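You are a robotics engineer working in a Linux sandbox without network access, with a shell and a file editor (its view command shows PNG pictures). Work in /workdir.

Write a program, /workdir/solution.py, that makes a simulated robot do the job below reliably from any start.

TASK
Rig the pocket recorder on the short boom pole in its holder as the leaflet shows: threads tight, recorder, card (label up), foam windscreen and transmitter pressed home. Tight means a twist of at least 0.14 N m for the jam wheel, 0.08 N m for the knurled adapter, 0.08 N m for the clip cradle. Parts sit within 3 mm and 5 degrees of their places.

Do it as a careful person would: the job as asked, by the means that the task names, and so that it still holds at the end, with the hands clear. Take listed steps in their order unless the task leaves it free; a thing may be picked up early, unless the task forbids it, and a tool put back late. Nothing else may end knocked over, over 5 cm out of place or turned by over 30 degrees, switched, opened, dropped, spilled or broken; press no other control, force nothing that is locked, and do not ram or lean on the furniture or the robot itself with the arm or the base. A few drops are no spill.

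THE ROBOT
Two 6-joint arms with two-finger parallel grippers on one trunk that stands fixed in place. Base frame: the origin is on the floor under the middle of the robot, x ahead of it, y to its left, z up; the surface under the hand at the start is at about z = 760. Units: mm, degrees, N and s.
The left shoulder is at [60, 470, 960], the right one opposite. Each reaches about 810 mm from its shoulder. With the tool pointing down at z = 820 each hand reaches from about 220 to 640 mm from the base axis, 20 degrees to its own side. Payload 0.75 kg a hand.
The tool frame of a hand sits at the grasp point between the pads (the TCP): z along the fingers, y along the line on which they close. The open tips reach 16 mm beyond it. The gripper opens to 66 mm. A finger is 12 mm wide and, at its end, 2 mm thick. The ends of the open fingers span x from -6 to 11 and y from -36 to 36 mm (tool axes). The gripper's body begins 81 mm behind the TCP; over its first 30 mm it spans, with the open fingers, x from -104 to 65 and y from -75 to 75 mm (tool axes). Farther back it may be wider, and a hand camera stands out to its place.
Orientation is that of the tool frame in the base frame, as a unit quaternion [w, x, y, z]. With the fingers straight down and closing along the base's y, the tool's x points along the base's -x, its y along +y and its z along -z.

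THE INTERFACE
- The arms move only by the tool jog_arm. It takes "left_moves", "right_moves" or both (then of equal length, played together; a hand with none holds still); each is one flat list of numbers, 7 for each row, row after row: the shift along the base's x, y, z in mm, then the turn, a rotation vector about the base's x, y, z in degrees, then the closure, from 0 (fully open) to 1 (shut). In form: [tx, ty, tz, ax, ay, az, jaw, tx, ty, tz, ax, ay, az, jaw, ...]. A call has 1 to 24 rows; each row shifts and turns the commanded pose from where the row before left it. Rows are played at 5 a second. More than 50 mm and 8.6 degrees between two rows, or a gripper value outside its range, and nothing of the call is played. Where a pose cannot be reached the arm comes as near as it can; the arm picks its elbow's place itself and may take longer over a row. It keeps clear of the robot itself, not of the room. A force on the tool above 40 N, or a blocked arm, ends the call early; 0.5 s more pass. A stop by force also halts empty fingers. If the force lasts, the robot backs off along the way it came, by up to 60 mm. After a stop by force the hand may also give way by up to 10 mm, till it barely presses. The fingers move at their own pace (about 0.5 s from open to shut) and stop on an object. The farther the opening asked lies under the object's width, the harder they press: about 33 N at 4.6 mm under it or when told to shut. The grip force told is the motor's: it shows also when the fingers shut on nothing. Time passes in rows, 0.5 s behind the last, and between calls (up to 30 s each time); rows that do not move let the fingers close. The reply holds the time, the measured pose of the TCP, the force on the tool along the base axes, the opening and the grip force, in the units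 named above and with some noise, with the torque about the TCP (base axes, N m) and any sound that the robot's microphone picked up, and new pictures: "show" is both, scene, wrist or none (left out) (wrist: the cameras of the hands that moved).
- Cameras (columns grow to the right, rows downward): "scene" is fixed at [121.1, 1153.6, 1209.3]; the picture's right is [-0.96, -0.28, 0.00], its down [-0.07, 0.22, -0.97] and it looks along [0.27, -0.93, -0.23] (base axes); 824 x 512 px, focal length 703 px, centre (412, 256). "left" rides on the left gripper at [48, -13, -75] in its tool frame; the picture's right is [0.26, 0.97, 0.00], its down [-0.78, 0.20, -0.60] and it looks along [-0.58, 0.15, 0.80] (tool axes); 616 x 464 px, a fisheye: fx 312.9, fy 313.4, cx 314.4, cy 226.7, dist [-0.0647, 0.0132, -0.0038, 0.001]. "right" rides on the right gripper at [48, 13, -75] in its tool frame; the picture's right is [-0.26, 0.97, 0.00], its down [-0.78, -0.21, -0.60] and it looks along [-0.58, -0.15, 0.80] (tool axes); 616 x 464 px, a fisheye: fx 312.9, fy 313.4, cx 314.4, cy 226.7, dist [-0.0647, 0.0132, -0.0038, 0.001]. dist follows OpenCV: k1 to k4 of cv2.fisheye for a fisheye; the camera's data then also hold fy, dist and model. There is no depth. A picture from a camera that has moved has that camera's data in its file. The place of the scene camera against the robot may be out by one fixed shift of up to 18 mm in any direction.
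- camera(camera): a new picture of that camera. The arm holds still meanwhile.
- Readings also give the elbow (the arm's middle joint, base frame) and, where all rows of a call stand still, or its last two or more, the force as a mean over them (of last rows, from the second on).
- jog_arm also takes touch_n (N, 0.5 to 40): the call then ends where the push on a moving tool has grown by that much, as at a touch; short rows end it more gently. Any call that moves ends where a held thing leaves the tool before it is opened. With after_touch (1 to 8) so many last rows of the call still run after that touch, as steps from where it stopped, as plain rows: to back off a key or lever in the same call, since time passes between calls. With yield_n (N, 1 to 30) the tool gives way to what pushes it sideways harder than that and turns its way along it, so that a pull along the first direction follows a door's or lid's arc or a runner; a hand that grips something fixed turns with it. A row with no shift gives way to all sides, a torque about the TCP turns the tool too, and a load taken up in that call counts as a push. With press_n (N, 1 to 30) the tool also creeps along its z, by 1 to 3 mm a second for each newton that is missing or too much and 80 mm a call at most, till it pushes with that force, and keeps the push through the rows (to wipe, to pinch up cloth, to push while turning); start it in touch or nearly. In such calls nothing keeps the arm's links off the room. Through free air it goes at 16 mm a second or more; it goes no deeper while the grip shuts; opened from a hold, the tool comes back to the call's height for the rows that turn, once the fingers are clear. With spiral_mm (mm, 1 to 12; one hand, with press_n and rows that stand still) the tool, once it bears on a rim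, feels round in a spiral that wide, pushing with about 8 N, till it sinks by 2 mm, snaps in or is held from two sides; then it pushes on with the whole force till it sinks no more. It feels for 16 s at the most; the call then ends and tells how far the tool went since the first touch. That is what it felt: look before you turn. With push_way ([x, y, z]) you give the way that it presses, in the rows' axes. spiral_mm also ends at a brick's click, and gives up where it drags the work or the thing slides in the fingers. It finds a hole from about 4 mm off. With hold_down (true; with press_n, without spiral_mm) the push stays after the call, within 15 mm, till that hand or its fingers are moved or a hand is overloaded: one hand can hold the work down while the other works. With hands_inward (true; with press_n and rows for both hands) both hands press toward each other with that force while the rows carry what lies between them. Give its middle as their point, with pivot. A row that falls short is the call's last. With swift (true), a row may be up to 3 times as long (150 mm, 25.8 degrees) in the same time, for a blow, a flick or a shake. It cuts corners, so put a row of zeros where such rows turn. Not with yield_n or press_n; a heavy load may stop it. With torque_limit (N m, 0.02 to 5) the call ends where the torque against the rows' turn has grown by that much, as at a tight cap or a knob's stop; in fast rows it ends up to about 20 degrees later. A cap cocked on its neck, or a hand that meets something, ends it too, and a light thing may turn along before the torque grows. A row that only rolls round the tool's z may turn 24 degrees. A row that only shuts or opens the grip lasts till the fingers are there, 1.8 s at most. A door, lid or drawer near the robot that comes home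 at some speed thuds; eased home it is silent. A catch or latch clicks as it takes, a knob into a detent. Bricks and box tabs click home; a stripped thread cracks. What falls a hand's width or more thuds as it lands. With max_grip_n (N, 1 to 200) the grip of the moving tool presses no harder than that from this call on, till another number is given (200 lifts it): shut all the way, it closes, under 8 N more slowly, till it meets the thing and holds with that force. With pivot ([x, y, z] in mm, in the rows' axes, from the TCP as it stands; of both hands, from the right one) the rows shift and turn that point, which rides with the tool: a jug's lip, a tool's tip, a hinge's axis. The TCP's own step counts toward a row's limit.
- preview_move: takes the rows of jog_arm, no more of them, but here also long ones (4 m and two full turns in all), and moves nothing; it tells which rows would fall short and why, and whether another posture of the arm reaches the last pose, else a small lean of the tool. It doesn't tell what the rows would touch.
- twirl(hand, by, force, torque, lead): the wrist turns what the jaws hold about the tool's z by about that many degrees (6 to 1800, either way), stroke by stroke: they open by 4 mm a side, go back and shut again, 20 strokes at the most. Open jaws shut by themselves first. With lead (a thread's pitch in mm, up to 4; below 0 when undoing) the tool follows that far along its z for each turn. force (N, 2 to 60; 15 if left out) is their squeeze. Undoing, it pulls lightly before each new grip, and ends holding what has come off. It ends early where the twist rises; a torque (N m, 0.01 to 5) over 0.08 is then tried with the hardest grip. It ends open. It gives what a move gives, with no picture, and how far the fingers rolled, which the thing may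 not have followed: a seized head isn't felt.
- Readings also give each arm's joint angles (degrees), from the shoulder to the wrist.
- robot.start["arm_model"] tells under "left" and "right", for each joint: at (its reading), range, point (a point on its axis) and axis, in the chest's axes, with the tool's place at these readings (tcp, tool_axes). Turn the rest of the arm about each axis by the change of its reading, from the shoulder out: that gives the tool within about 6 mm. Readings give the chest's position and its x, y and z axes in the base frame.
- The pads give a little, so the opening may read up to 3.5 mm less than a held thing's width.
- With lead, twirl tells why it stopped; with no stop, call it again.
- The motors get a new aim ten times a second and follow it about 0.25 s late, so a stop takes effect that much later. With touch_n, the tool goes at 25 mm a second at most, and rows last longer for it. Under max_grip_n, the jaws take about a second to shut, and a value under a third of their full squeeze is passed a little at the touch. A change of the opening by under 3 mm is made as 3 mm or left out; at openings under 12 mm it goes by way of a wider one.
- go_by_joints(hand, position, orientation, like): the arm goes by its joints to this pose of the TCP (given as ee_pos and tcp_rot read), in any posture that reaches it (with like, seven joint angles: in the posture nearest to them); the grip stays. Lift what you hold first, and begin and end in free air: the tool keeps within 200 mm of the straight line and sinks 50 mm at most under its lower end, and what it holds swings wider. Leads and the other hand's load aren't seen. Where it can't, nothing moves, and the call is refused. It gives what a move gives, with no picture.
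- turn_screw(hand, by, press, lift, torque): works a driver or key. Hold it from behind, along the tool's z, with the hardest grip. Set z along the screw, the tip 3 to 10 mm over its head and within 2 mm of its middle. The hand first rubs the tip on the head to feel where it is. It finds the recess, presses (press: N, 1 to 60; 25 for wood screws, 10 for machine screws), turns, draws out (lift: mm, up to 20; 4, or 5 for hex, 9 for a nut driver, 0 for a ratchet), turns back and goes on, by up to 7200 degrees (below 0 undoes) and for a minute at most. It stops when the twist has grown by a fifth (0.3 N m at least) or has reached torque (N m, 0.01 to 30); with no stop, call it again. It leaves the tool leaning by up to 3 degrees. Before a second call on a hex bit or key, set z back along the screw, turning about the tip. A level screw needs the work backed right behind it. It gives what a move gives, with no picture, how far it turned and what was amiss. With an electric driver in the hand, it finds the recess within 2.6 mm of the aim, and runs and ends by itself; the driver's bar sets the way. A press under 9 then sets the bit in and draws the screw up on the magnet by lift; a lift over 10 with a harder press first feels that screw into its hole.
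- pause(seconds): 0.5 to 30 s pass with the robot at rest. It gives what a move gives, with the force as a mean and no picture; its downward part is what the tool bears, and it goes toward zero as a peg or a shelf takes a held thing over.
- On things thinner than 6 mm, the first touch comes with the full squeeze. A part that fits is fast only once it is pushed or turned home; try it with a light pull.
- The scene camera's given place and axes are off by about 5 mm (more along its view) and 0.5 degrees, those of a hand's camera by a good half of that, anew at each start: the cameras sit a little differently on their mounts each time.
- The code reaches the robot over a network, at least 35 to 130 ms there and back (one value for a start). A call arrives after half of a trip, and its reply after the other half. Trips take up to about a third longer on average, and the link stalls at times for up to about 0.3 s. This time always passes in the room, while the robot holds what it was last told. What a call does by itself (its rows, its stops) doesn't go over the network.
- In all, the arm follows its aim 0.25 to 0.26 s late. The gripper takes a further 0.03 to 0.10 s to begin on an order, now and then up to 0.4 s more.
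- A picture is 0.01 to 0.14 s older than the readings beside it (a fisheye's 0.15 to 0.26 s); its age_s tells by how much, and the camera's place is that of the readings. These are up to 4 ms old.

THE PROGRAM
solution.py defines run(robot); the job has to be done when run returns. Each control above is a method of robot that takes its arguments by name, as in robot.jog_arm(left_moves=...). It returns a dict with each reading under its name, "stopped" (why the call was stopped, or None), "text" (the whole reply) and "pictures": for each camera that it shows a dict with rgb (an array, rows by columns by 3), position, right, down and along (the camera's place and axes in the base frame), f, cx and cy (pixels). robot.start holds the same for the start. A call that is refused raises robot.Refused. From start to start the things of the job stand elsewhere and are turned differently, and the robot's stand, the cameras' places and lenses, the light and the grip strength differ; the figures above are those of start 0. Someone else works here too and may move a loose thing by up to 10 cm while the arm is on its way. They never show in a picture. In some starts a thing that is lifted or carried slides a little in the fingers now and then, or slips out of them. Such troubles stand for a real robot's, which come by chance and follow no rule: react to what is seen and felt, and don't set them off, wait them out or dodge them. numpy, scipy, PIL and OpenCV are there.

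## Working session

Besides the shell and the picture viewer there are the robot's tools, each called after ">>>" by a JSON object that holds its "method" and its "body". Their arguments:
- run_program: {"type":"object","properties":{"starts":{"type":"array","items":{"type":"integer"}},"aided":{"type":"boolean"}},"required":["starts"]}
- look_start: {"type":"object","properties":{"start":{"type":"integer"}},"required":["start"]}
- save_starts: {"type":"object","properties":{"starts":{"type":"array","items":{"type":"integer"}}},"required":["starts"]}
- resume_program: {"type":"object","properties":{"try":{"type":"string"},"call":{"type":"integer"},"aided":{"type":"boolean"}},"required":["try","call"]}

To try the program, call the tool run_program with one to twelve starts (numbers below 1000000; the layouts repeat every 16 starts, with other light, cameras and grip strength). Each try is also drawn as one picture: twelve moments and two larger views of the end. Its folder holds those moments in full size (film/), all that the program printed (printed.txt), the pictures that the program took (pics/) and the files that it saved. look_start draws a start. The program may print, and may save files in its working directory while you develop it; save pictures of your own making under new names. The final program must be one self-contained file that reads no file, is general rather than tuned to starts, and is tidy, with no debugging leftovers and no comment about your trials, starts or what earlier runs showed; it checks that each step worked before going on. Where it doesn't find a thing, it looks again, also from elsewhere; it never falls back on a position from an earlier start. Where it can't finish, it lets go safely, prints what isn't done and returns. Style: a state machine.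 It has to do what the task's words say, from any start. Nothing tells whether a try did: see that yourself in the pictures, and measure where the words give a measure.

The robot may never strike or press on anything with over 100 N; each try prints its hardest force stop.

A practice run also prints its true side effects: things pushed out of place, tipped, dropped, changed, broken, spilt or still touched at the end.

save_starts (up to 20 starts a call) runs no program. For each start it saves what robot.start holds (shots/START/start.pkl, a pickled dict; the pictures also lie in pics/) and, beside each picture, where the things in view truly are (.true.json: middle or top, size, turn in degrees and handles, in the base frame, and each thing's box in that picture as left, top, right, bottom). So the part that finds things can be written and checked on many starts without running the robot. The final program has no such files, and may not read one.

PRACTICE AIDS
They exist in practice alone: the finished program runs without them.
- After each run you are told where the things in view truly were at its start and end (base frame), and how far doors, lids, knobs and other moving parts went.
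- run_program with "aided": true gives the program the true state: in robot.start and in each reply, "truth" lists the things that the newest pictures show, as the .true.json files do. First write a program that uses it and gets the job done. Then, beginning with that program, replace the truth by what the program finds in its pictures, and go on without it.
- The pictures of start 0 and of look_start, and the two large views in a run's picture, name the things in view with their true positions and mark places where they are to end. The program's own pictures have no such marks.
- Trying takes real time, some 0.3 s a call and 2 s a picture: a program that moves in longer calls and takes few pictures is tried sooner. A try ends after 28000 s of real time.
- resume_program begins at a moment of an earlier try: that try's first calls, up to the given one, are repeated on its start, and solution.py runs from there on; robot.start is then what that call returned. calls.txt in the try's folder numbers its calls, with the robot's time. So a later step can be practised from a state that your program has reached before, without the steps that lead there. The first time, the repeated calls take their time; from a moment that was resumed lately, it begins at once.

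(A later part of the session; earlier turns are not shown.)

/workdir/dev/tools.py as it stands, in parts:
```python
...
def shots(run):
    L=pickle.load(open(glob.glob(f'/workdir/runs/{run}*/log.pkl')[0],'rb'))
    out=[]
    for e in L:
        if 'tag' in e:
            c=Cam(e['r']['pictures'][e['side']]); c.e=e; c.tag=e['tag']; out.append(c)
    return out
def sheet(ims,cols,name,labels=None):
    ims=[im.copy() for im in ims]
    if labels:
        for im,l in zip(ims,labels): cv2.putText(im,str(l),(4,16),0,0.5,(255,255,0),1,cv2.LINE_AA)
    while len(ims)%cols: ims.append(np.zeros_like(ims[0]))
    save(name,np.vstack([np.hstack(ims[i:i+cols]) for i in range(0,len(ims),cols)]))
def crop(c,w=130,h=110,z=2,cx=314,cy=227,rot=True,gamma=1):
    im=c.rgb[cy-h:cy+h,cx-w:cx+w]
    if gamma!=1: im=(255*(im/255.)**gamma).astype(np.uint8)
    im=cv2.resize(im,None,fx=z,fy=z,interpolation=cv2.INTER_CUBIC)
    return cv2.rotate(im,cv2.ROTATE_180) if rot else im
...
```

```bash
cd /workdir; cat src/20_board.py; cat dev/lib.py; cat dev/tools.py; cat dev/t1.py
```

```text
# ----------------------------------------------------------------------------------------------------------------------
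# Pictures, and the board as a measuring target
# ----------------------------------------------------------------------------------------------------------------------
BOARD_HALF = np.array([145.0, 400.0])
GRID_PITCH = np.array([19.814, 20.0])
GRID_LINES = [GRID_PITCH[0] * np.arange(-6.5, 7.0),
              GRID_PITCH[1] * np.arange(-19.0, 20.0) + np.resize([0.16, -0.31, 0.0, 0.31, -0.16], 39)]


class Picture:
    """A hand camera's picture with its lens; `frame` is the camera's pose over the board once that is known."""

    def __init__(self, data, lens=np.zeros(3)):
        self.rgb = np.asarray(data["rgb"])
        self.soft = cv2.GaussianBlur(self.rgb.astype(np.float32), (0, 0), 0.8) + 2.0
        self.told_lens = np.array([data["f"], data.get("fy", data["f"]), data["cx"], data["cy"]], float)
        self.dist = np.array(data["dist"], float)
        self.set_lens(lens)
        self.frame = np.eye(4)
        self.located = False
        self.hidden = np.zeros(self.rgb.shape[:2], np.uint8)

    def set_lens(self, lens):
        self.focal = self.told_lens[:2] + lens[0]
        self.centre = self.told_lens[2:] + lens[1:3]

    def bulge(self, angle):
        square = angle * angle
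        return 1 + square * (self.dist[0] + square * (self.dist[1] + square * (self.dist[2] + square * self.dist[3])))

    def pixels_of_local(self, points):
        radius = norm(points[..., :2]) + 1e-9
        angle = np.minimum(np.arctan2(radius, points[..., 2]), 1.6)
        return points[..., :2] * (angle * self.bulge(angle) / radius)[..., None] * self.focal + self.centre

    def pixels(self, points):
        return self.pixels_of_local((np.asarray(points, float) - self.frame[:3, 3]) @ self.frame[:3, :3])

    def local_rays(self, pixels):
        offset = (np.asarray(pixels, float) - self.centre) / self.focal
        radius = norm(offset) + 1e-9
        angle = radius
        for _ in range(6):
            angle = radius / self.bulge(angle)
        return np.concatenate([offset * (np.sin(angle) / radius)[..., None], np.cos(angle)[..., None]], axis=-1)

    def rays(self, pixels):
        return self.local_rays(pixels) @ self.frame[:3, :3].T

    def on_level(self, pixels, height):
        rays = self.rays(pixels)
        return self.frame[:3, 3] + rays * ((height - self.frame[2, 3]) / np.minimum(rays[..., 2:], -1e-3))

    def sample(self, image, pixels, how=cv2.INTER_LINEAR):
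        pixels = np.asarray(pixels, np.float32)
        rows = pixels.reshape(pixels.shape[0], -1, 2)
        out = cv2.remap(image, rows[..., 0], rows[..., 1], how, borderMode=cv2.BORDER_REPLICATE)
        return out.reshape(pixels.shape[:-1] + image.shape[2:])

    def shows(self, pixels):
        """Which pixels lie well inside the picture and are not covered by the fingers."""
        height, width = self.hidden.shape
        inside = (pixels.min(axis=-1) > 2) & (pixels[..., 0] < width - 3) & (pixels[..., 1] < height - 3)
        inside &= norm(pixels - self.centre) < 1.0 * self.focal[0]
        return inside & (self.sample(self.hidden, pixels, cv2.INTER_NEAREST) == 0)


def is_green(colour):
    red, green, blue = np.moveaxis(colour, -1, 0)
    return (green > 1.06 * red) & (green > 1.06 * blue) & (green > 55) & (blue > 0.45 * green)


def is_wood(colour):
    red, green, blue = np.moveaxis(colour, -1, 0)
    return (red > 1.15 * green) & (green > 1.15 * blue) & (red > 45)


def grid_points(picture):
    """Sub-pixel points on the bright lines of the green board, with the lines' directions."""
    board = cv2.morphologyEx(is_green(picture.soft).astype(np.uint8), cv2.MORPH_CLOSE, np.ones((7, 7), np.uint8))
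    board = cv2.erode(board & (picture.hidden == 0), np.ones((9, 9), np.uint8))
    light = np.log(cv2.GaussianBlur(picture.soft.mean(axis=2), (0, 0), 1.0) + 6.0)
    dy, dx = np.gradient(light)
    dxy, dxx = np.gradient(dx)
    dyy = np.gradient(dy, axis=0)
    spread = np.hypot((dxx - dyy) / 2, dxy)
    across, along = (dxx + dyy) / 2 - spread, (dxx + dyy) / 2 + spread
    rows, columns = np.nonzero((board > 0) & (across < -0.005) & (np.abs(along) < -0.35 * across))
    at = (rows, columns)
    angle = 0.5 * np.arctan2(2 * dxy[at], dxx[at] - dyy[at])
    normal = np.stack([-np.sin(angle), np.cos(angle)], axis=1)
    offset = -normal * ((dx[at] * normal[:, 0] + dy[at] * normal[:, 1]) / across[at])[:, None]
    keep = np.abs(offset).max(axis=1) <= 0.55
    return (np.stack([columns, rows], axis=1) + offset)[keep], np.stack([np.cos(angle), np.sin(angle)], axis=1)[keep]


class GridFit:
    """The pose of a camera from the grid in its picture, starting from a rough guess."""

    def __init__(self, picture, guess):
        self.picture, self.guess = picture, guess
        self.points, directions = grid_points(picture)
        self.rays = picture.local_rays(self.points)
        self.planes = unit(np.cross(self.rays, picture.local_rays(self.points + 0.5 * directions)))
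        self.frame = guess.copy()
        self.axis = np.zeros(len(self.points), int)
        self.usable = np.zeros(len(self.points), bool)
        self.information = np.zeros((9, 9))
        self.pull = np.zeros(9)
        self.support = 0

    def orient(self, rough):
        """Turn the camera until the lines run along the board's axes."""
        rotation = self.frame[:3, :3]
        for scale in (0.15, 0.1, 0.07, 0.05, 0.04, 0.04) if rough else (0.05,):
            planes = self.planes @ rotation.T
            along = (np.abs(planes[:, 1]) < np.abs(planes[:, 0])).astype(int)
            error = planes[np.arange(len(planes)), along]
            self.axis, self.usable = 1 - along, np.abs(error) < 0.15
            if rough:
                slope = np.cross(planes, np.eye(3)[along])
                weighted = slope / (1 + (error[:, None] / scale) ** 2) ** 2
                step = np.linalg.solve(weighted.T @ slope + 0.5 * np.eye(3), -weighted.T @ error)
                rotation = cv2.Rodrigues(step)[0] @ rotation
        self.frame = pose(self.frame[:3, 3], rotation)

    def place(self, span):
        """Height from the size of the cells; position from their phase, in the cell nearest to the guess."""
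        rays = self.rays @ self.frame[:3, :3].T
        steep = self.usable & (rays[:, 2] < -0.4)
        heights = self.frame[2, 3] + np.arange(-span, span, 0.25)
        waves = [np.exp(2j * np.pi * np.outer(heights, (rays[:, a] / -rays[:, 2])[steep & (self.axis == a)][::3])
                        / GRID_PITCH[a]).sum(axis=1) for a in (0, 1)]
        best = np.argmax(np.abs(waves[0]) + np.abs(waves[1]))
        self.frame[2, 3] = heights[best]
        for a in (0, 1):
            position = GRID_LINES[a][7] - np.angle(waves[a][best]) / (2 * np.pi) * GRID_PITCH[a]
            self.frame[a, 3] = position + GRID_PITCH[a] * round((self.frame[a, 3] - position) / GRID_PITCH[a])

    def choose_cell(self, cells):
        """Shift by whole cells until the green ends where the board does."""
        rows, columns = np.mgrid[4:self.picture.rgb.shape[0]:4, 4:self.picture.rgb.shape[1]:4]
        pixels = np.stack([columns.ravel(), rows.ravel()], axis=1).astype(float)
        rays = self.picture.local_rays(pixels) @ self.frame[:3, :3].T
        keep = self.picture.shows(pixels) & (rays[:, 2] < -0.35)
        colour = self.picture.soft[rows.ravel(), columns.ravel()][keep]
        spots = (self.frame[:3, 3] - rays * (self.frame[2, 3] / rays[:, 2:]))[keep, :2]
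        green, wood = spots[is_green(colour)], spots[is_wood(colour)]
        scores = []
        shifts = [np.array([i, j]) * GRID_PITCH for i in range(-cells, cells + 1) for j in range(-cells, cells + 1)]
        for shift in shifts:
            beyond = (np.abs(green + shift) > BOARD_HALF + 3).any(axis=1).sum()
            within = (np.abs(wood + shift) < BOARD_HALF - 3).all(axis=1).sum()
            scores.append(beyond + within)
        order = np.argsort(scores)
        self.frame[:2, 3] += shifts[order[0]]
        return scores[order[1]] - scores[order[0]]

    def polish(self, scales, trust):
        """Least squares on the distance of each point to its line; `trust` holds the guess's spread in mm and degrees."""
        count = np.arange(len(self.rays))
        prior = np.diag(np.repeat(1.0 / np.array(trust) ** 2, 3))
        lens = np.stack([-(self.points - self.picture.centre) / self.picture.focal[0],
                         -np.ones_like(self.points) * EX[:2], -np.ones_like(self.points) * EY[:2]])
        bent = np.stack([(self.picture.local_rays(self.points + 0.1 * way) - self.rays) / 0.1 for way in lens], axis=1)
        for scale in scales:
            position, rotation = self.frame[:3, 3], self.frame[:3, :3]
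            rays = self.rays @ rotation.T
            spots = position - rays * (position[2] / np.minimum(rays[:, 2:], -1e-3))
            good = self.usable & (rays[:, 2] < -0.2) & (np.abs(spots[:, :2]) < BOARD_HALF - 11).all(axis=1)
            line = np.zeros(len(rays))
            for a in (0, 1):
                mine = self.axis == a
                line[mine] = GRID_LINES[a][np.abs(spots[mine, a, None] - GRID_LINES[a]).argmin(axis=1)]
            normal = np.eye(3)[self.axis] * position[2]
            normal[:, 2] = line - position[self.axis]
            length = norm(normal)
            normal /= length[:, None]
            slope = np.zeros((len(rays), 9))
            slope[count, self.axis] = -rays[:, 2] / length
            slope[:, 2] = rays[count, self.axis] / length
            slope[:, 3:6] = np.radians(np.cross(rays, normal))
            slope[:, 6:] = (bent @ (normal @ rotation)[:, :, None])[:, :, 0]
            slope *= self.picture.focal[0]
            error = (normal * rays).sum(axis=1) * self.picture.focal[0]
            weight = 0.3 * good / (1 + (error / scale) ** 2) ** 2
            self.information = (slope * weight[:, None]).T @ slope
            self.pull = (slope * weight[:, None]).T @ error
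            away = np.r_[position - self.guess[:3, 3], turn_of(rotation @ self.guess[:3, :3].T)]
            step = np.linalg.solve(self.information[:6, :6] + prior, -self.pull[:6] - prior @ away)
            self.frame = pose(position + step[:3], turn(step[3:]) @ rotation)
            near = good & (np.abs(error) < 0.8)
            counts = [int((near & (self.axis == a)).sum()) for a in (0, 1)]
            shares = [counts[a] / max(1, (good & (self.axis == a)).sum()) for a in (0, 1)]
            self.support = min(counts) if min(shares) > 0.6 else 0
        return self.support

    def solve(self, cells=0):
        """True if the grid fixed the pose. With `cells`, the guess may be out by so many cells."""
        if len(self.points) < 150:
            return False
        if not cells:
            self.orient(False)
            if self.polish((4, 3, 2, 1.2, 0.8, 0.6, 0.6), (3.0, 1.0)) >= 60:
                return True
            self.frame = self.guess.copy()
        self.orient(True)
        self.place(25.0 if cells else 10.0)
        if cells:
            if self.choose_cell(cells) < 15:
                return False
            self.guess = self.frame.copy()
        return self.polish((3, 2, 1.2, 0.8, 0.6, 0.6), (10.0, 5.0)) >= 150

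    def lens_terms(self):
        """What this picture tells about the lens when its pose is left free: information and pull."""
        free = np.linalg.solve(self.information[:6, :6] + 1e-3 * np.eye(6), self.information[:6, 6:]).T
        return self.information[6:, 6:] - free @ self.information[:6, 6:], self.pull[6:] - free @ self.pull[:6]


import glob,pickle,json,os,sys,time
for _f in sorted(glob.glob('/workdir/src/*.py')): exec(compile(open(_f).read(),_f,'exec'))
from tools import sheet,save,zoom,truth,start
np.set_printoptions(linewidth=200,suppress=True,precision=2)
def told(d): return pose(d['position'],Rotation.from_matrix(np.column_stack([d['right'],d['down'],d['along']])).as_matrix())
def oldlog(run): return pickle.load(open(glob.glob(f'/workdir/runs/{run}*/log.pkl')[0],'rb'))
from base import *
import json,pickle,glob,os
def load(png):
    d=json.load(open(png[:-4]+'.json')); d['rgb']=cv2.imread(png)[:,:,::-1].copy(); return Cam(d)
def ortho(c,x0,x1,y0,y1,z,res):
    xs=np.arange(x1,x0,-res); ys=np.arange(y1,y0,-res)
    X,Y=np.meshgrid(xs,ys,indexing='ij'); P=np.stack([X,Y,np.full_like(X,z)],-1)
    uv=c.proj(P).astype(np.float32)
    return cv2.remap(c.rgb,uv[...,0],uv[...,1],cv2.INTER_CUBIC)
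def save(n,im): cv2.imwrite(n,im[:,:,::-1] if im.ndim==3 else im)
def truth(i):
    d={}
    for c in ['scene','left','right']:
        for t in json.load(open(f'/workdir/shots/{i}/pics/000_{c}.true.json'))['things']: d[t['name']]=t
    return d
def start(i): return pickle.load(open(f'/workdir/shots/{i}/start.pkl','rb'))
def shots(run):
    L=pickle.load(open(glob.glob(f'/workdir/runs/{run}*/log.pkl')[0],'rb'))
    out=[]
    for e in L:
        if 'tag' in e:
            c=Cam(e['r']['pictures'][e['side']]); c.e=e; c.tag=e['tag']; out.append(c)
    return out
def sheet(ims,cols,name,labels=None):
    ims=[im.copy() for im in ims]
    if labels:
        for im,l in zip(ims,labels): cv2.putText(im,str(l),(4,16),0,0.5,(255,255,0),1,cv2.LINE_AA)
    while len(ims)%cols: ims.append(np.zeros_like(ims[0]))
    save(name,np.vstack([np.hstack(ims[i:i+cols]) for i in range(0,len(ims),cols)]))
def crop(c,w=130,h=110,z=2,cx=314,cy=227,rot=True,gamma=1):
    im=c.rgb[cy-h:cy+h,cx-w:cx+w]
    if gamma!=1: im=(255*(im/255.)**gamma).astype(np.uint8)
    im=cv2.resize(im,None,fx=z,fy=z,interpolation=cv2.INTER_CUBIC)
    return cv2.rotate(im,cv2.ROTATE_180) if rot else im
def zoom(c,u0,v0,w,h,z,gamma=1.0,step=10):
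    im=c.rgb if hasattr(c,'rgb') else c
    M=np.array([[1/z,0,u0],[0,1/z,v0]]); im=cv2.warpAffine(im,M,(int(w*z),int(h*z)),flags=cv2.INTER_CUBIC|cv2.WARP_INVERSE_MAP)
    if gamma!=1: im=(255*(im/255.)**gamma).astype(np.uint8)
    if step:
        for u in range((int(u0)//step+1)*step,int(u0+w),step):
            x=int((u-u0)*z); cv2.line(im,(x,0),(x,6),(255,255,0),1)
            if u%(2*step)==0: cv2.putText(im,str(u),(x-12,18),0,0.4,(255,255,0),1,cv2.LINE_AA)
        for v in range((int(v0)//step+1)*step,int(v0+h),step):
            y=int((v-v0)*z); cv2.line(im,(0,y),(6,y),(255,255,0),1)
            if v%(2*step)==0: cv2.putText(im,str(v),(8,y+4),0,0.4,(255,255,0),1,cv2.LINE_AA)
    return im
from lib import *
for i in range(16):
    s=start(i); b=np.array(truth(i)['work board']['centre']); b[2]=771
    out=[]
    for side in ('left','right'):
        d=s['pictures'][side]; P=Picture(d); g=shifted(told(d),-np.array([413,-50,771.]))
        t=time.time(); F=GridFit(P,g); ok=F.solve(10); t=time.time()-t
        H,pl=F.lens_terms()
        out.append(f"{ok} {F.support} {F.frame[:3,3]+b-d['position']} {turn_of(F.frame[:3,:3]@g[:3,:3].T)} {-np.linalg.solve(H+np.eye(3)*.1,pl)} {t:.2f}")
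    print(i,' | '.join(out))
K=Kinematics(s['arm_model']['left'],s['chest position']); print(vars(K)); q=K.read(s,'left'); print(q,K.backward(K.forward(q)),K.forward(q),s['left_ee_pos'])
```

```bash
cd /workdir; cat dev/base.py; cat dev/e3.py; cat dev/grid0.py
```

```text
import math
import numpy as np
import cv2
from scipy.spatial.transform import Rotation as Rot

def unit(v):
    v=np.asarray(v,float); return v/np.linalg.norm(v)
def quat_R(q):
    return Rot.from_quat([q[1],q[2],q[3],q[0]]).as_matrix()
def R_quat(R):
    x,y,z,w=Rot.from_matrix(R).as_quat(); return [float(w),float(x),float(y),float(z)]
def rv(v):
    return Rot.from_rotvec(np.radians(np.asarray(v,float))).as_matrix()
def vr(R):
    return np.degrees(Rot.from_matrix(R).as_rotvec())
DOWN=np.array([[-1.,0,0],[0,1,0],[0,0,-1]])
def frame(z,y):
    z=unit(z); y=np.asarray(y,float); y=unit(y-z*(y@z)); return np.column_stack([np.cross(y,z),y,z])
def down(yaw): return rv([0,0,yaw])@DOWN
CAM_P={'left':np.array([48.,-13,-75]),'right':np.array([48.,13,-75])}
CAM_R={'left':np.array([[0.26,0.97,0],[-0.78,0.20,-0.60],[-0.58,0.15,0.80]]).T,'right':np.array([[-0.26,0.97,0],[-0.78,-0.21,-0.60],[-0.58,-0.15,0.80]]).T}
for k in CAM_R: CAM_R[k]=Rot.from_matrix(CAM_R[k]).as_matrix()

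class Arm:
    def __init__(s,robot,side):
        s.robot=robot; s.side=side; s.take(robot.start); s.cp=s.p.copy(); s.cR=s.R.copy(); s.jaw=0.0
    def take(s,r):
        s.last=r
        s.p=np.array(r[s.side+'_ee_pos'],float); s.R=quat_R(r[s.side+'_tcp_rot'])
        s.f=np.array(r[s.side+'_ft_force']); s.m=np.array(r[s.side+'_moment']); s.gap=r[s.side+'_finger_gap']; s.q=r[s.side+'_joint angles']
    def rows(s,p,R,step=45,ang=8,jaw=None,nmin=1):
        d=np.asarray(p,float)-s.cp; w=vr(R@s.cR.T)
        n=max(nmin,int(math.ceil(np.linalg.norm(d)/step)),int(math.ceil(np.linalg.norm(w)/ang)))
        j=s.jaw if jaw is None else jaw
        return [list(d/n)+list(w/n)+[j] for _ in range(n)]
    def play(s,rows,**kw):
        for i in range(0,len(rows),24):
            part=rows[i:i+24]
            r=s.robot.jog_arm(**{s.side+'_moves':[float(x) for row in part for x in row]},**kw)
            for row in part:
                s.cp=s.cp+np.array(row[:3]); s.cR=rv(row[3:6])@s.cR; s.jaw=row[6]
            s.take(r)
            if r['stopped']: print('STOP',r['stopped']); break
        return r
    def go(s,p,R=None,step=45,ang=8,jaw=None,**kw):
        return s.play(s.rows(p,s.cR if R is None else R,step,ang,jaw),**kw)
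    def look_pose(s,campos,target,upish):
        al=unit(np.asarray(target,float)-campos); dn=-np.asarray(upish,float); dn=unit(dn-al*(dn@al)); rt=np.cross(dn,al)
        R=np.column_stack([rt,dn,al])@CAM_R[s.side].T
        return np.asarray(campos,float)-R@CAM_P[s.side],R
    def shot(s):
        r=s.robot.camera(camera=s.side); return r['pictures'][s.side]

class Kin:
    """Product-of-exponentials model with a closed-form-seeded numeric inverse."""
    def __init__(s,model,chest):
        idx=[0,1,3,4,5,6]; c=np.array(chest,float)
        s.at=np.array(model['at'])[idx]; s.rng=np.array(model['range'])[idx]
        s.pt=np.array(model['point'])[idx]+c; s.ax=np.array([unit(model['axis'][i]) for i in idx])
        s.p0=np.array(model['tcp'])+c; s.R0=Rot.from_matrix(np.array(model['tool_axes']).T).as_matrix()
    def fk(s,q,jac=False):
        R=np.eye(3); t=np.zeros(3); P=[];A=[]
        for i in range(6):
            P.append(R@s.pt[i]+t); A.append(R@s.ax[i])
            Ri=cv2.Rodrigues(s.ax[i]*math.radians(q[i]-s.at[i]))[0]
            t=R@(s.pt[i]-Ri@s.pt[i])+t; R=R@Ri
        p=R@s.p0+t; Rt=R@s.R0
        if not jac: return p,Rt
        A=np.array(A);P=np.array(P)
        return p,Rt,np.vstack([np.cross(A,p-P).T,A.T]),P
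    def ik(s,p,R,q0,it=40):
        q=np.array(q0,float)
        for _ in range(it):
            pp,RR,J,_P=s.fk(q,True)
            e=np.r_[p-pp,200*cv2.Rodrigues(R@RR.T)[0].ravel()]
            if np.linalg.norm(e)<0.05: break
            J=J*np.array([1,1,1,200,200,200])[:,None]
            d=np.degrees(np.linalg.solve(J.T@J+25*np.eye(6),J.T@e))
            d*=min(1,20/np.abs(d).max())
            q=np.clip(q+d,s.rng[:,0],s.rng[:,1])
        return q,np.linalg.norm(e)
def q6(q): return np.array(q)[[0,1,3,4,5,6]]
def q7(q): return [float(x) for x in [q[0],q[1],0,q[2],q[3],q[4],q[5]]]

class Cam:
    def __init__(s,d):
        s.rgb=d.get('rgb'); s.p=np.array(d['position'],float)
        s.R=Rot.from_matrix(np.column_stack([d['right'],d['down'],d['along']])).as_matrix()
        s.fx=d['f']; s.fy=d.get('fy',d['f']); s.cx=d['cx']; s.cy=d['cy']; s.k=np.array(d['dist']) if 'dist' in d else None
    def proj_c(s,X):
        if s.k is None: return np.stack([s.fx*X[...,0]/X[...,2]+s.cx,s.fy*X[...,1]/X[...,2]+s.cy],-1)
        r=np.hypot(X[...,0],X[...,1])+1e-12; th=np.arctan2(r,X[...,2]); t2=th*th; k=s.k
        g=th*(1+t2*(k[0]+t2*(k[1]+t2*(k[2]+t2*k[3]))))/r
        return np.stack([s.fx*g*X[...,0]+s.cx,s.fy*g*X[...,1]+s.cy],-1)
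    def proj(s,X): return s.proj_c((np.asarray(X,float)-s.p)@s.R)
    def ray_c(s,uv):
        uv=np.asarray(uv,float); x=(uv[...,0]-s.cx)/s.fx; y=(uv[...,1]-s.cy)/s.fy
        if s.k is None:
            d=np.stack([x,y,np.ones_like(x)],-1); return d/np.linalg.norm(d,axis=-1,keepdims=True)
        rd=np.hypot(x,y)+1e-12; th=rd.copy(); k=s.k
        for _ in range(8):
            t2=th*th; th=rd/(1+t2*(k[0]+t2*(k[1]+t2*(k[2]+t2*k[3]))))
        g=np.sin(th)/rd
        return np.stack([x*g,y*g,np.cos(th)],-1)
    def ray(s,uv): return s.ray_c(uv)@s.R.T
    def on_z(s,uv,z):
        d=s.ray(uv); return s.p+d*((z-s.p[2])/d[...,2])[...,None]

import pickle
LOG=[]
class Arm2(Arm):
    def __init__(s,robot,side):
        Arm.__init__(s,robot,side); s.K=Kin(robot.start['arm_model'][side],robot.start['chest position'])
    def path_ok(s,p,R,p0=None,R0=None,q=None):
        p0=s.cp if p0 is None else p0; R0=s.cR if R0 is None else R0
        q=q6(s.q) if q is None else q
        d=p-p0; w=vr(R@R0.T); n=int(max(1,np.linalg.norm(d)/40,np.linalg.norm(w)/8))+1
        for i in range(1,n+1):
            qn,e=s.K.ik(p0+d*i/n,rv(w*i/n)@R0,q)
            if e>0.5 or np.abs(qn-q).max()>40 or qn[2]<17 or (qn-s.K.rng[:,0]).min()<3 or (s.K.rng[:,1]-qn).min()<3: return None
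            q=qn
        return q
    def play(s,rows,**kw):
        r=Arm.play(s,rows,**kw)
        LOG.append(dict(side=s.side,cp=s.cp.copy(),cR=s.cR.copy(),rows=rows,kw=kw,r={k:v for k,v in r.items() if k!='pictures'}))
        for l in r['text'].split('\n'):
            if not (l.startswith(('time','left_','right_','chest')) or 'joints allow' in l): print('   >>',l)
        return r
    def still(s,n=2,**kw): return s.play([[0,0,0,0,0,0,s.jaw]]*n,**kw)
    def shot(s,tag=''):
        r=s.robot.camera(camera=s.side)
        LOG.append(dict(side=s.side,tag=tag,cp=s.cp.copy(),cR=s.cR.copy(),r=r,p=s.p.copy(),R=s.R.copy(),q=s.q,gap=s.gap))
        return Cam(r['pictures'][s.side])
    def via(s,p,R,zsafe=930):
        a=s.cp.copy(); a[2]=max(a[2],zsafe); b=np.array(p,float); b[2]=max(b[2],zsafe)
        q=s.path_ok(a,s.cR)
        if q is not None: q=s.path_ok(b,R,a,s.cR,q)
        if q is not None: q=s.path_ok(p,R,b,R,q)
        if q is None: return False
        rows=s.rows(a,s.cR); sv=s.cp,s.cR; s.cp=a; rows+=s.rows(b,R); s.cp=b; s.cR=R; rows+=s.rows(p,R,step=25); s.cp,s.cR=sv
        s.play(rows+[[0,0,0,0,0,0,s.jaw]]*2); return True
def dump(): pickle.dump(LOG,open('log.pkl','wb'))
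def pose_at(side,az,el,target,dist):
    """camera at azimuth/elevation from the target, tool nearer the vertical than the camera"""
    d=np.array([math.cos(math.radians(el))*math.cos(math.radians(az)),math.cos(math.radians(el))*math.sin(math.radians(az)),math.sin(math.radians(el))])
    al=-d; h=np.array([math.cos(math.radians(az)),math.sin(math.radians(az)),0]); dn=np.array([0,0,1.])*math.cos(math.radians(el))-h*math.sin(math.radians(el))
    R=np.column_stack([np.cross(dn,al),dn,al])@CAM_R[side].T
    return np.asarray(target,float)+d*dist-R@CAM_P[side],R
def run(robot):
    np.set_printoptions(linewidth=200,suppress=True,precision=2)
    L=Arm2(robot,'left'); R=Arm2(robot,'right')
    L.via(np.array([330,250,980.]),down(0))
    R.via(np.array([400,-250,900.]),down(30))
    q0,_=R.K.ik(R.cp,R.cR,q6(R.q)); print(q0)
    def meas():
        q,_=R.K.ik(R.p,R.R,q6(R.q)); return q
    for j in range(6):
        qs=[]; st=[.2,.2,.2,.4,.4,.4][j]
        seq=list(range(1,9))+list(range(7,-9,-1))+list(range(-7,1))
        for k in seq:
            q=q0.copy(); q[j]+=k*st; p,Rm=R.K.fk(q); R.play(R.rows(p,Rm)); qs.append(meas()-q0)
        qs=np.array(qs)
        print('joint',j); print(np.array(seq)*st); print(qs[:,j]); print(' others range',np.ptp(qs,axis=0))
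    for i in range(4):
        r=robot.pause(seconds=1.0); R.take(r); print('pause',R.p-R.cp,R.f,R.m)
    for A in (L,R):
        p,Rm=pose_at(A.side,180,70,[330,-150+(250 if A is L else -250),771],170); A.via(p,Rm)
        for jaw in [0,.2,.4,.6,.8,.9,1]:
            A.jaw=jaw; A.still(3); print(jaw,A.gap,A.last[A.side+'_finger_force']); A.shot(f'jaw {jaw}')
    dump()
from tools import *
def green_mask(rgb):
    f=cv2.GaussianBlur(rgb.astype(np.float32),(0,0),1.0)+1
    r,g,b=f[...,0],f[...,1],f[...,2]
    return (g>1.06*r)&(g>1.06*b)&(g>45)
def ridges(c,sig=1.3):
    m=green_mask(c.rgb).astype(np.uint8)
    m=cv2.morphologyEx(m,cv2.MORPH_CLOSE,np.ones((7,7),np.uint8)); m=cv2.erode(m,np.ones((7,7),np.uint8))
    g=np.log(cv2.GaussianBlur(c.rgb.astype(np.float32).mean(2),(0,0),sig)+8)
    gy,gx=np.gradient(g); gxy,gxx=np.gradient(gx); gyy=np.gradient(gy,axis=0)
    tr=(gxx+gyy)/2; df=np.hypot((gxx-gyy)/2,gxy); l1=tr-df; l2=tr+df
    a=0.5*np.arctan2(2*gxy,gxx-gyy)+np.pi/2
    nx,ny=np.cos(a),np.sin(a); t=-(gx*nx+gy*ny)/np.minimum(l1,-1e-6)
    ok=(m>0)&(l1<-0.008)&(np.abs(l2)<-0.35*l1)&(np.abs(t*nx)<=0.55)&(np.abs(t*ny)<=0.55)
    v,u=np.nonzero(ok)
    return np.stack([u+(t*nx)[ok],v+(t*ny)[ok]],1),np.stack([-ny[ok],nx[ok]],1),-l1[ok]
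def orient(c,uv,tn):
    d=c.ray_c(uv); n=np.cross(d,c.ray_c(uv+0.5*tn)); n/=np.linalg.norm(n,axis=1,keepdims=True)
    R=c.R.copy()
    for s in [0.15,0.1,0.07,0.05,0.04,0.04]:
        N=n@R.T; k=(np.abs(N[:,1])<np.abs(N[:,0])).astype(int)
        e=N[np.arange(len(N)),k]; E=np.eye(3)[k]; J=np.cross(N,E); w=1/(1+(e/s)**2)**2
        x=-np.linalg.solve((J*w[:,None]).T@J+0.1*np.eye(3),(J*w[:,None]).T@e); R=cv2.Rodrigues(x)[0]@R
    return R,k,np.abs(e)<0.15,d
def place(c,R,k,ok,d,zb,org,pitch=20):
    D=d@R.T; ok=ok&(D[:,2]<-0.35); a=D[:,:2]/-D[:,2:]
    h0=c.p[2]-zb; hs=np.arange(h0-20,h0+20,0.25); out=[]
    for ax in (0,1):
        v=a[ok&(k==1-ax),ax]; out.append(np.exp(2j*np.pi*hs[:,None]*v[None]/pitch).sum(1))
    i=np.argmax(np.abs(out[0])+np.abs(out[1])); p=np.array([0,0,zb+hs[i]])
    for ax in (0,1):
        x=org[ax]-np.angle(out[ax][i])/2/np.pi*pitch; p[ax]=x+pitch*np.round((c.p[ax]-x)/pitch)
    return p
def refine(c,R,p,k,ok,d,zb,lines,scales=(3,2,1,.7,.5,.5)):
    for s in scales:
        D=d@R.T; good=ok&(D[:,2]<-0.2); t=(zb-p[2])/D[:,2]; X=p+D*t[:,None]
        ax=1-k; idx=np.arange(len(d)); x=X[idx,ax]; L=np.zeros(len(d)); I=np.zeros(len(d),int)
        for a in (0,1):
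            m=ax==a; j=np.abs(x[m,None]-lines[a][None]).argmin(1); L[m]=lines[a][j]; I[m]=j
        A=np.eye(3)[ax]*(p[2]-zb); A[:,2]=L-p[ax]
        nA=np.linalg.norm(A,axis=1); N=A/nA[:,None]; e=(N*D).sum(1)*c.fx
        J=np.zeros((len(d),6)); J[:,3:]=np.cross(D,N)*c.fx
        J[idx,ax]=-D[:,2]/nA*c.fx; J[:,2]=D[idx,ax]/nA*c.fx
        w=good/(1+(e/s)**2)**2; H=(J*w[:,None]).T@J
        dx=-np.linalg.solve(H+1e-3*np.eye(6),(J*w[:,None]).T@e); p=p+dx[:3]; R=cv2.Rodrigues(dx[3:])[0]@R
    return R,p,dict(e=e,good=good,X=X,ax=ax,I=I,res=x-L,H=H,w=w)
def locate(c,zb,org,lines):
    uv,tn,s=ridges(c); R,k,ok,d=orient(c,uv,tn); p=place(c,R,k,ok,d,zb,org)
    R,p,info=refine(c,R,p,k,ok,d,zb,lines); info.update(uv=uv,s=s,k=k,ok=ok,d=d); return R,p,info
if __name__=='__main__':
    S=shots('004'); b=np.array([363,-150.])
    lines=[b[0]+np.arange(-200,201,20.),b[1]+np.arange(-500,501,20.)]
    ims=[]
    for c in S:
        R,p,I=locate(c,771,b,lines)
        inl=I['good']&(np.abs(I['e'])<1)
        print(c.tag.ljust(22),np.round(p-c.p,1),np.round(vr(R@c.R.T),2),len(I['e']),round(inl.mean(),2),round(I['e'][inl].std(),2))
        c.p,c.R=p,R
    save('/tmp/a.png',np.vstack([ortho(S[i],b[0]-170,b[0]+170,b[1]-430,b[1]+430,771,0.55) for i in (0,38)]))
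```

View /workdir/start0/pics/000_scene.png

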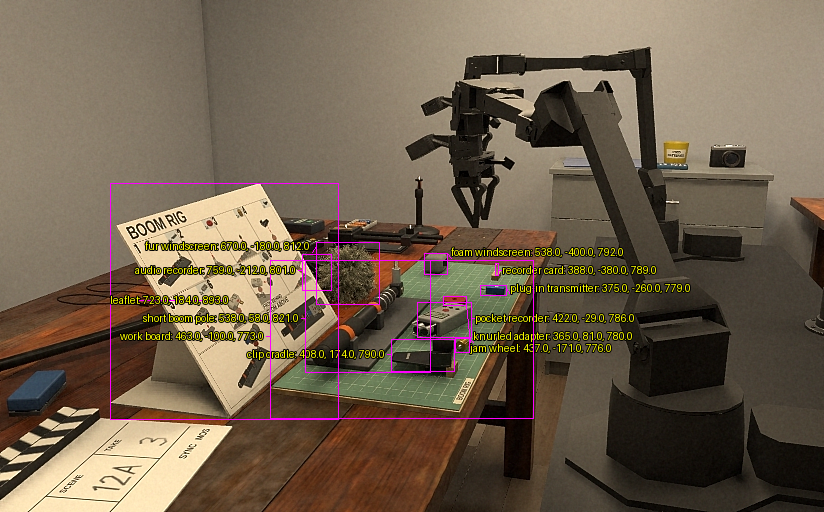

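```bash
cd /workdir; ls runs/004_start10 runs/004_start10/pics | head -60; ls runs/002_start0/pics | head -30; cat shots/10/pics/000_scene.true.json | head -c 3500; ls /tmp/*.png
```

```text
runs/004_start10:
calls.txt
film
film.png
log.pkl
pics
printed.txt
solution.py

runs/004_start10/pics:
000_left.json
000_left.png
000_right.json
000_right.png
000_scene.json
000_scene.png
004_right.json
004_right.png
006_right.json
006_right.png
009_right.json
009_right.png
011_right.json
011_right.png
014_right.json
014_right.png
016_right.json
016_right.png
020_right.json
020_right.png
022_right.json
022_right.png
025_right.json
025_right.png
027_right.json
027_right.png
030_right.json
030_right.png
032_right.json
032_right.png
035_right.json
035_right.png
038_right.json
038_right.png
042_right.json
042_right.png
045_right.json
045_right.png
049_right.json
049_right.png
053_right.json
053_right.png
055_right.json
055_right.png
058_right.json
058_right.png
062_right.json
062_right.png
066_right.json
066_right.png
000_left.json
000_left.png
000_right.json
000_right.png
000_scene.json
000_scene.png
002_left.json
002_left.png
004_left.json
004_left.png
006_left.json
006_left.png
009_left.json
009_left.png
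011_left.json
011_left.png
013_left.json
013_left.png
{"time_s": 0.0, "things": [{"name": "jam wheel", "centre": [312.0, -226.0, 776.0], "size": [46.0, 46.0, 10.0], "yaw": -165.0, "tilt": 0, "foot_top_z": [771.0, 780.0], "box": [418, 348, 456, 374]}, {"name": "knurled adapter", "centre": [267.0, -158.0, 780.0], "size": [18.0, 18.0, 24.0], "yaw": 52.0, "tilt": 90, "foot_top_z": [771.0, 789.0], "box": [370, 334, 390, 350]}, {"name": "clip cradle", "centre": [338.0, 187.0, 791.0], "size": [59.0, 95.0, 39.0], "yaw": 3.0, "tilt": 21, "foot_top_z": [756.0, 826.0], "box": [310, 221, 358, 261]}, {"name": "pocket recorder", "centre": [373.0, -333.0, 786.0], "size": [52.0, 110.0, 30.0], "yaw": -9.0, "tilt": 0, "foot_top_z": [771.0, 801.0], "box": [489, 346, 572, 422]}, {"name": "recorder card", "centre": [288.0, -430.0, 789.0], "size": [24.0, 2.0, 32.0], "yaw": -90.0, "tilt": 0, "foot_top_z": [773.0, 805.0], "box": [511, 430, 528, 462]}, {"name": "foam windscreen", "centre": [438.0, -450.0, 792.0], "size": [58.0, 42.0, 46.0], "yaw": -90.0, "tilt": 90, "foot_top_z": [771.0, 813.0], "box": [611, 385, 677, 446]}, {"name": "plug-in transmitter", "centre": [275.0, -310.0, 779.0], "size": [20.0, 16.0, 54.0], "yaw": -90.0, "tilt": 90, "foot_top_z": [771.0, 787.0], "box": [421, 388, 466, 417]}, {"name": "short boom pole", "centre": [438.0, 8.0, 821.0], "size": [110.0, 425.0, 101.0], "yaw": -180.0, "tilt": 0, "foot_top_z": [771.0, 872.0], "box": [361, 205, 540, 341]}, {"name": "work board", "centre": [363.0, -150.0, 773.0], "size": [800.0, 290.0, 27.0], "yaw": -90.0, "tilt": 0, "foot_top_z": [760.0, 787.0], "box": [290, 227, 765, 512]}, {"name": "fur windscreen", "centre": [565.0, -225.0, 812.0], "size": [107.0, 114.0, 100.0], "yaw": 11.0, "tilt": 88, "foot_top_z": [755.0, 869.0], "box": [546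, 243, 648, 343]}, {"name": "leaflet", "centre": [625.0, 139.0, 893.0], "size": [420.0, 193.0, 265.0], "yaw": -89.0, "tilt": 0, "foot_top_z": [760.0, 1025.0], "box": [385, 74, 596, 288]}, {"name": "level rocker", "centre": [639.0, -258.0, 837.0], "handles": [[634.0, -255.0, 839.0]], "moves": "turns", "axis": [-0.46, -0.89, 0.03], "pivot": [639.0, -258.0, 837.0], "now": -0.0, "shut_open": [0.0, 8.0], "box": [645, 271, 658, 274]}]}/tmp/a.png
/tmp/b.png
/tmp/l002.png
/tmp/l004.png
/tmp/l011.png
/tmp/l013.png
/tmp/o.png
/tmp/sc0.png
/tmp/sc1.png
/tmp/sc2.png
/tmp/sc3.png
```

```bash
cd /workdir/dev; python -c "
from tools import *
S=shots('004')
print([ (i,c.tag) for i,c in enumerate(S)])
sheet([crop(c,150,120,1.3) for c in S[:20]],5,'/tmp/a.png',[f'{i} {c.tag}' for i,c in enumerate(S[:20])])
sheet([crop(c,150,120,1.3) for c in S[20:44]],5,'/tmp/b.png',[f'{i+20} {c.tag}' for i,c in enumerate(S[20:44])])
"
```

```text
[(0, 'board 180 85 300'), (1, 'wheel 180 85 135'), (2, 'wheel 180 45 135'), (3, 'adapter 180 85 135'), (4, 'adapter 180 45 135'), (5, 'adapter 240 45 135'), (6, 'adapter 120 45 135'), (7, 'adapter 142 35 135'), (8, 'adapter 232 35 135'), (9, 'adapter 300 45 135'), (10, 'recorder 180 85 160'), (11, 'recorder 180 45 160'), (12, 'recorder 240 45 160'), (13, 'recorder 120 45 160'), (14, 'recorder 270 35 180'), (15, 'recorder 180 30 170'), (16, 'recorder 330 40 170'), (17, 'tx 180 85 135'), (18, 'tx 180 45 135'), (19, 'tx 240 45 135'), (20, 'tx 120 45 135'), (21, 'tx 280 40 135'), (22, 'card 180 85 145'), (23, 'card 180 45 145'), (24, 'card 240 45 145'), (25, 'card 120 45 145'), (26, 'card 290 40 145'), (27, 'foam 180 85 160'), (28, 'foam 180 45 160'), (29, 'foam 240 45 160'), (30, 'foam 120 45 160'), (31, 'foam 180 28 180'), (32, 'stud 180 85 140'), (33, 'stud 180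 40 140'), (34, 'stud 240 35 140'), (35, 'stud 270 30 140'), (36, 'stud 200 15 150'), (37, 'cradle 180 85 160'), (38, 'cradle 180 45 160'), (39, 'cradle 240 45 160'), (40, 'cradle 120 45 160'), (41, 'cradle 90 35 160'), (42, 'cradle 180 30 160'), (43, 'cradle 60 40 160')]
```

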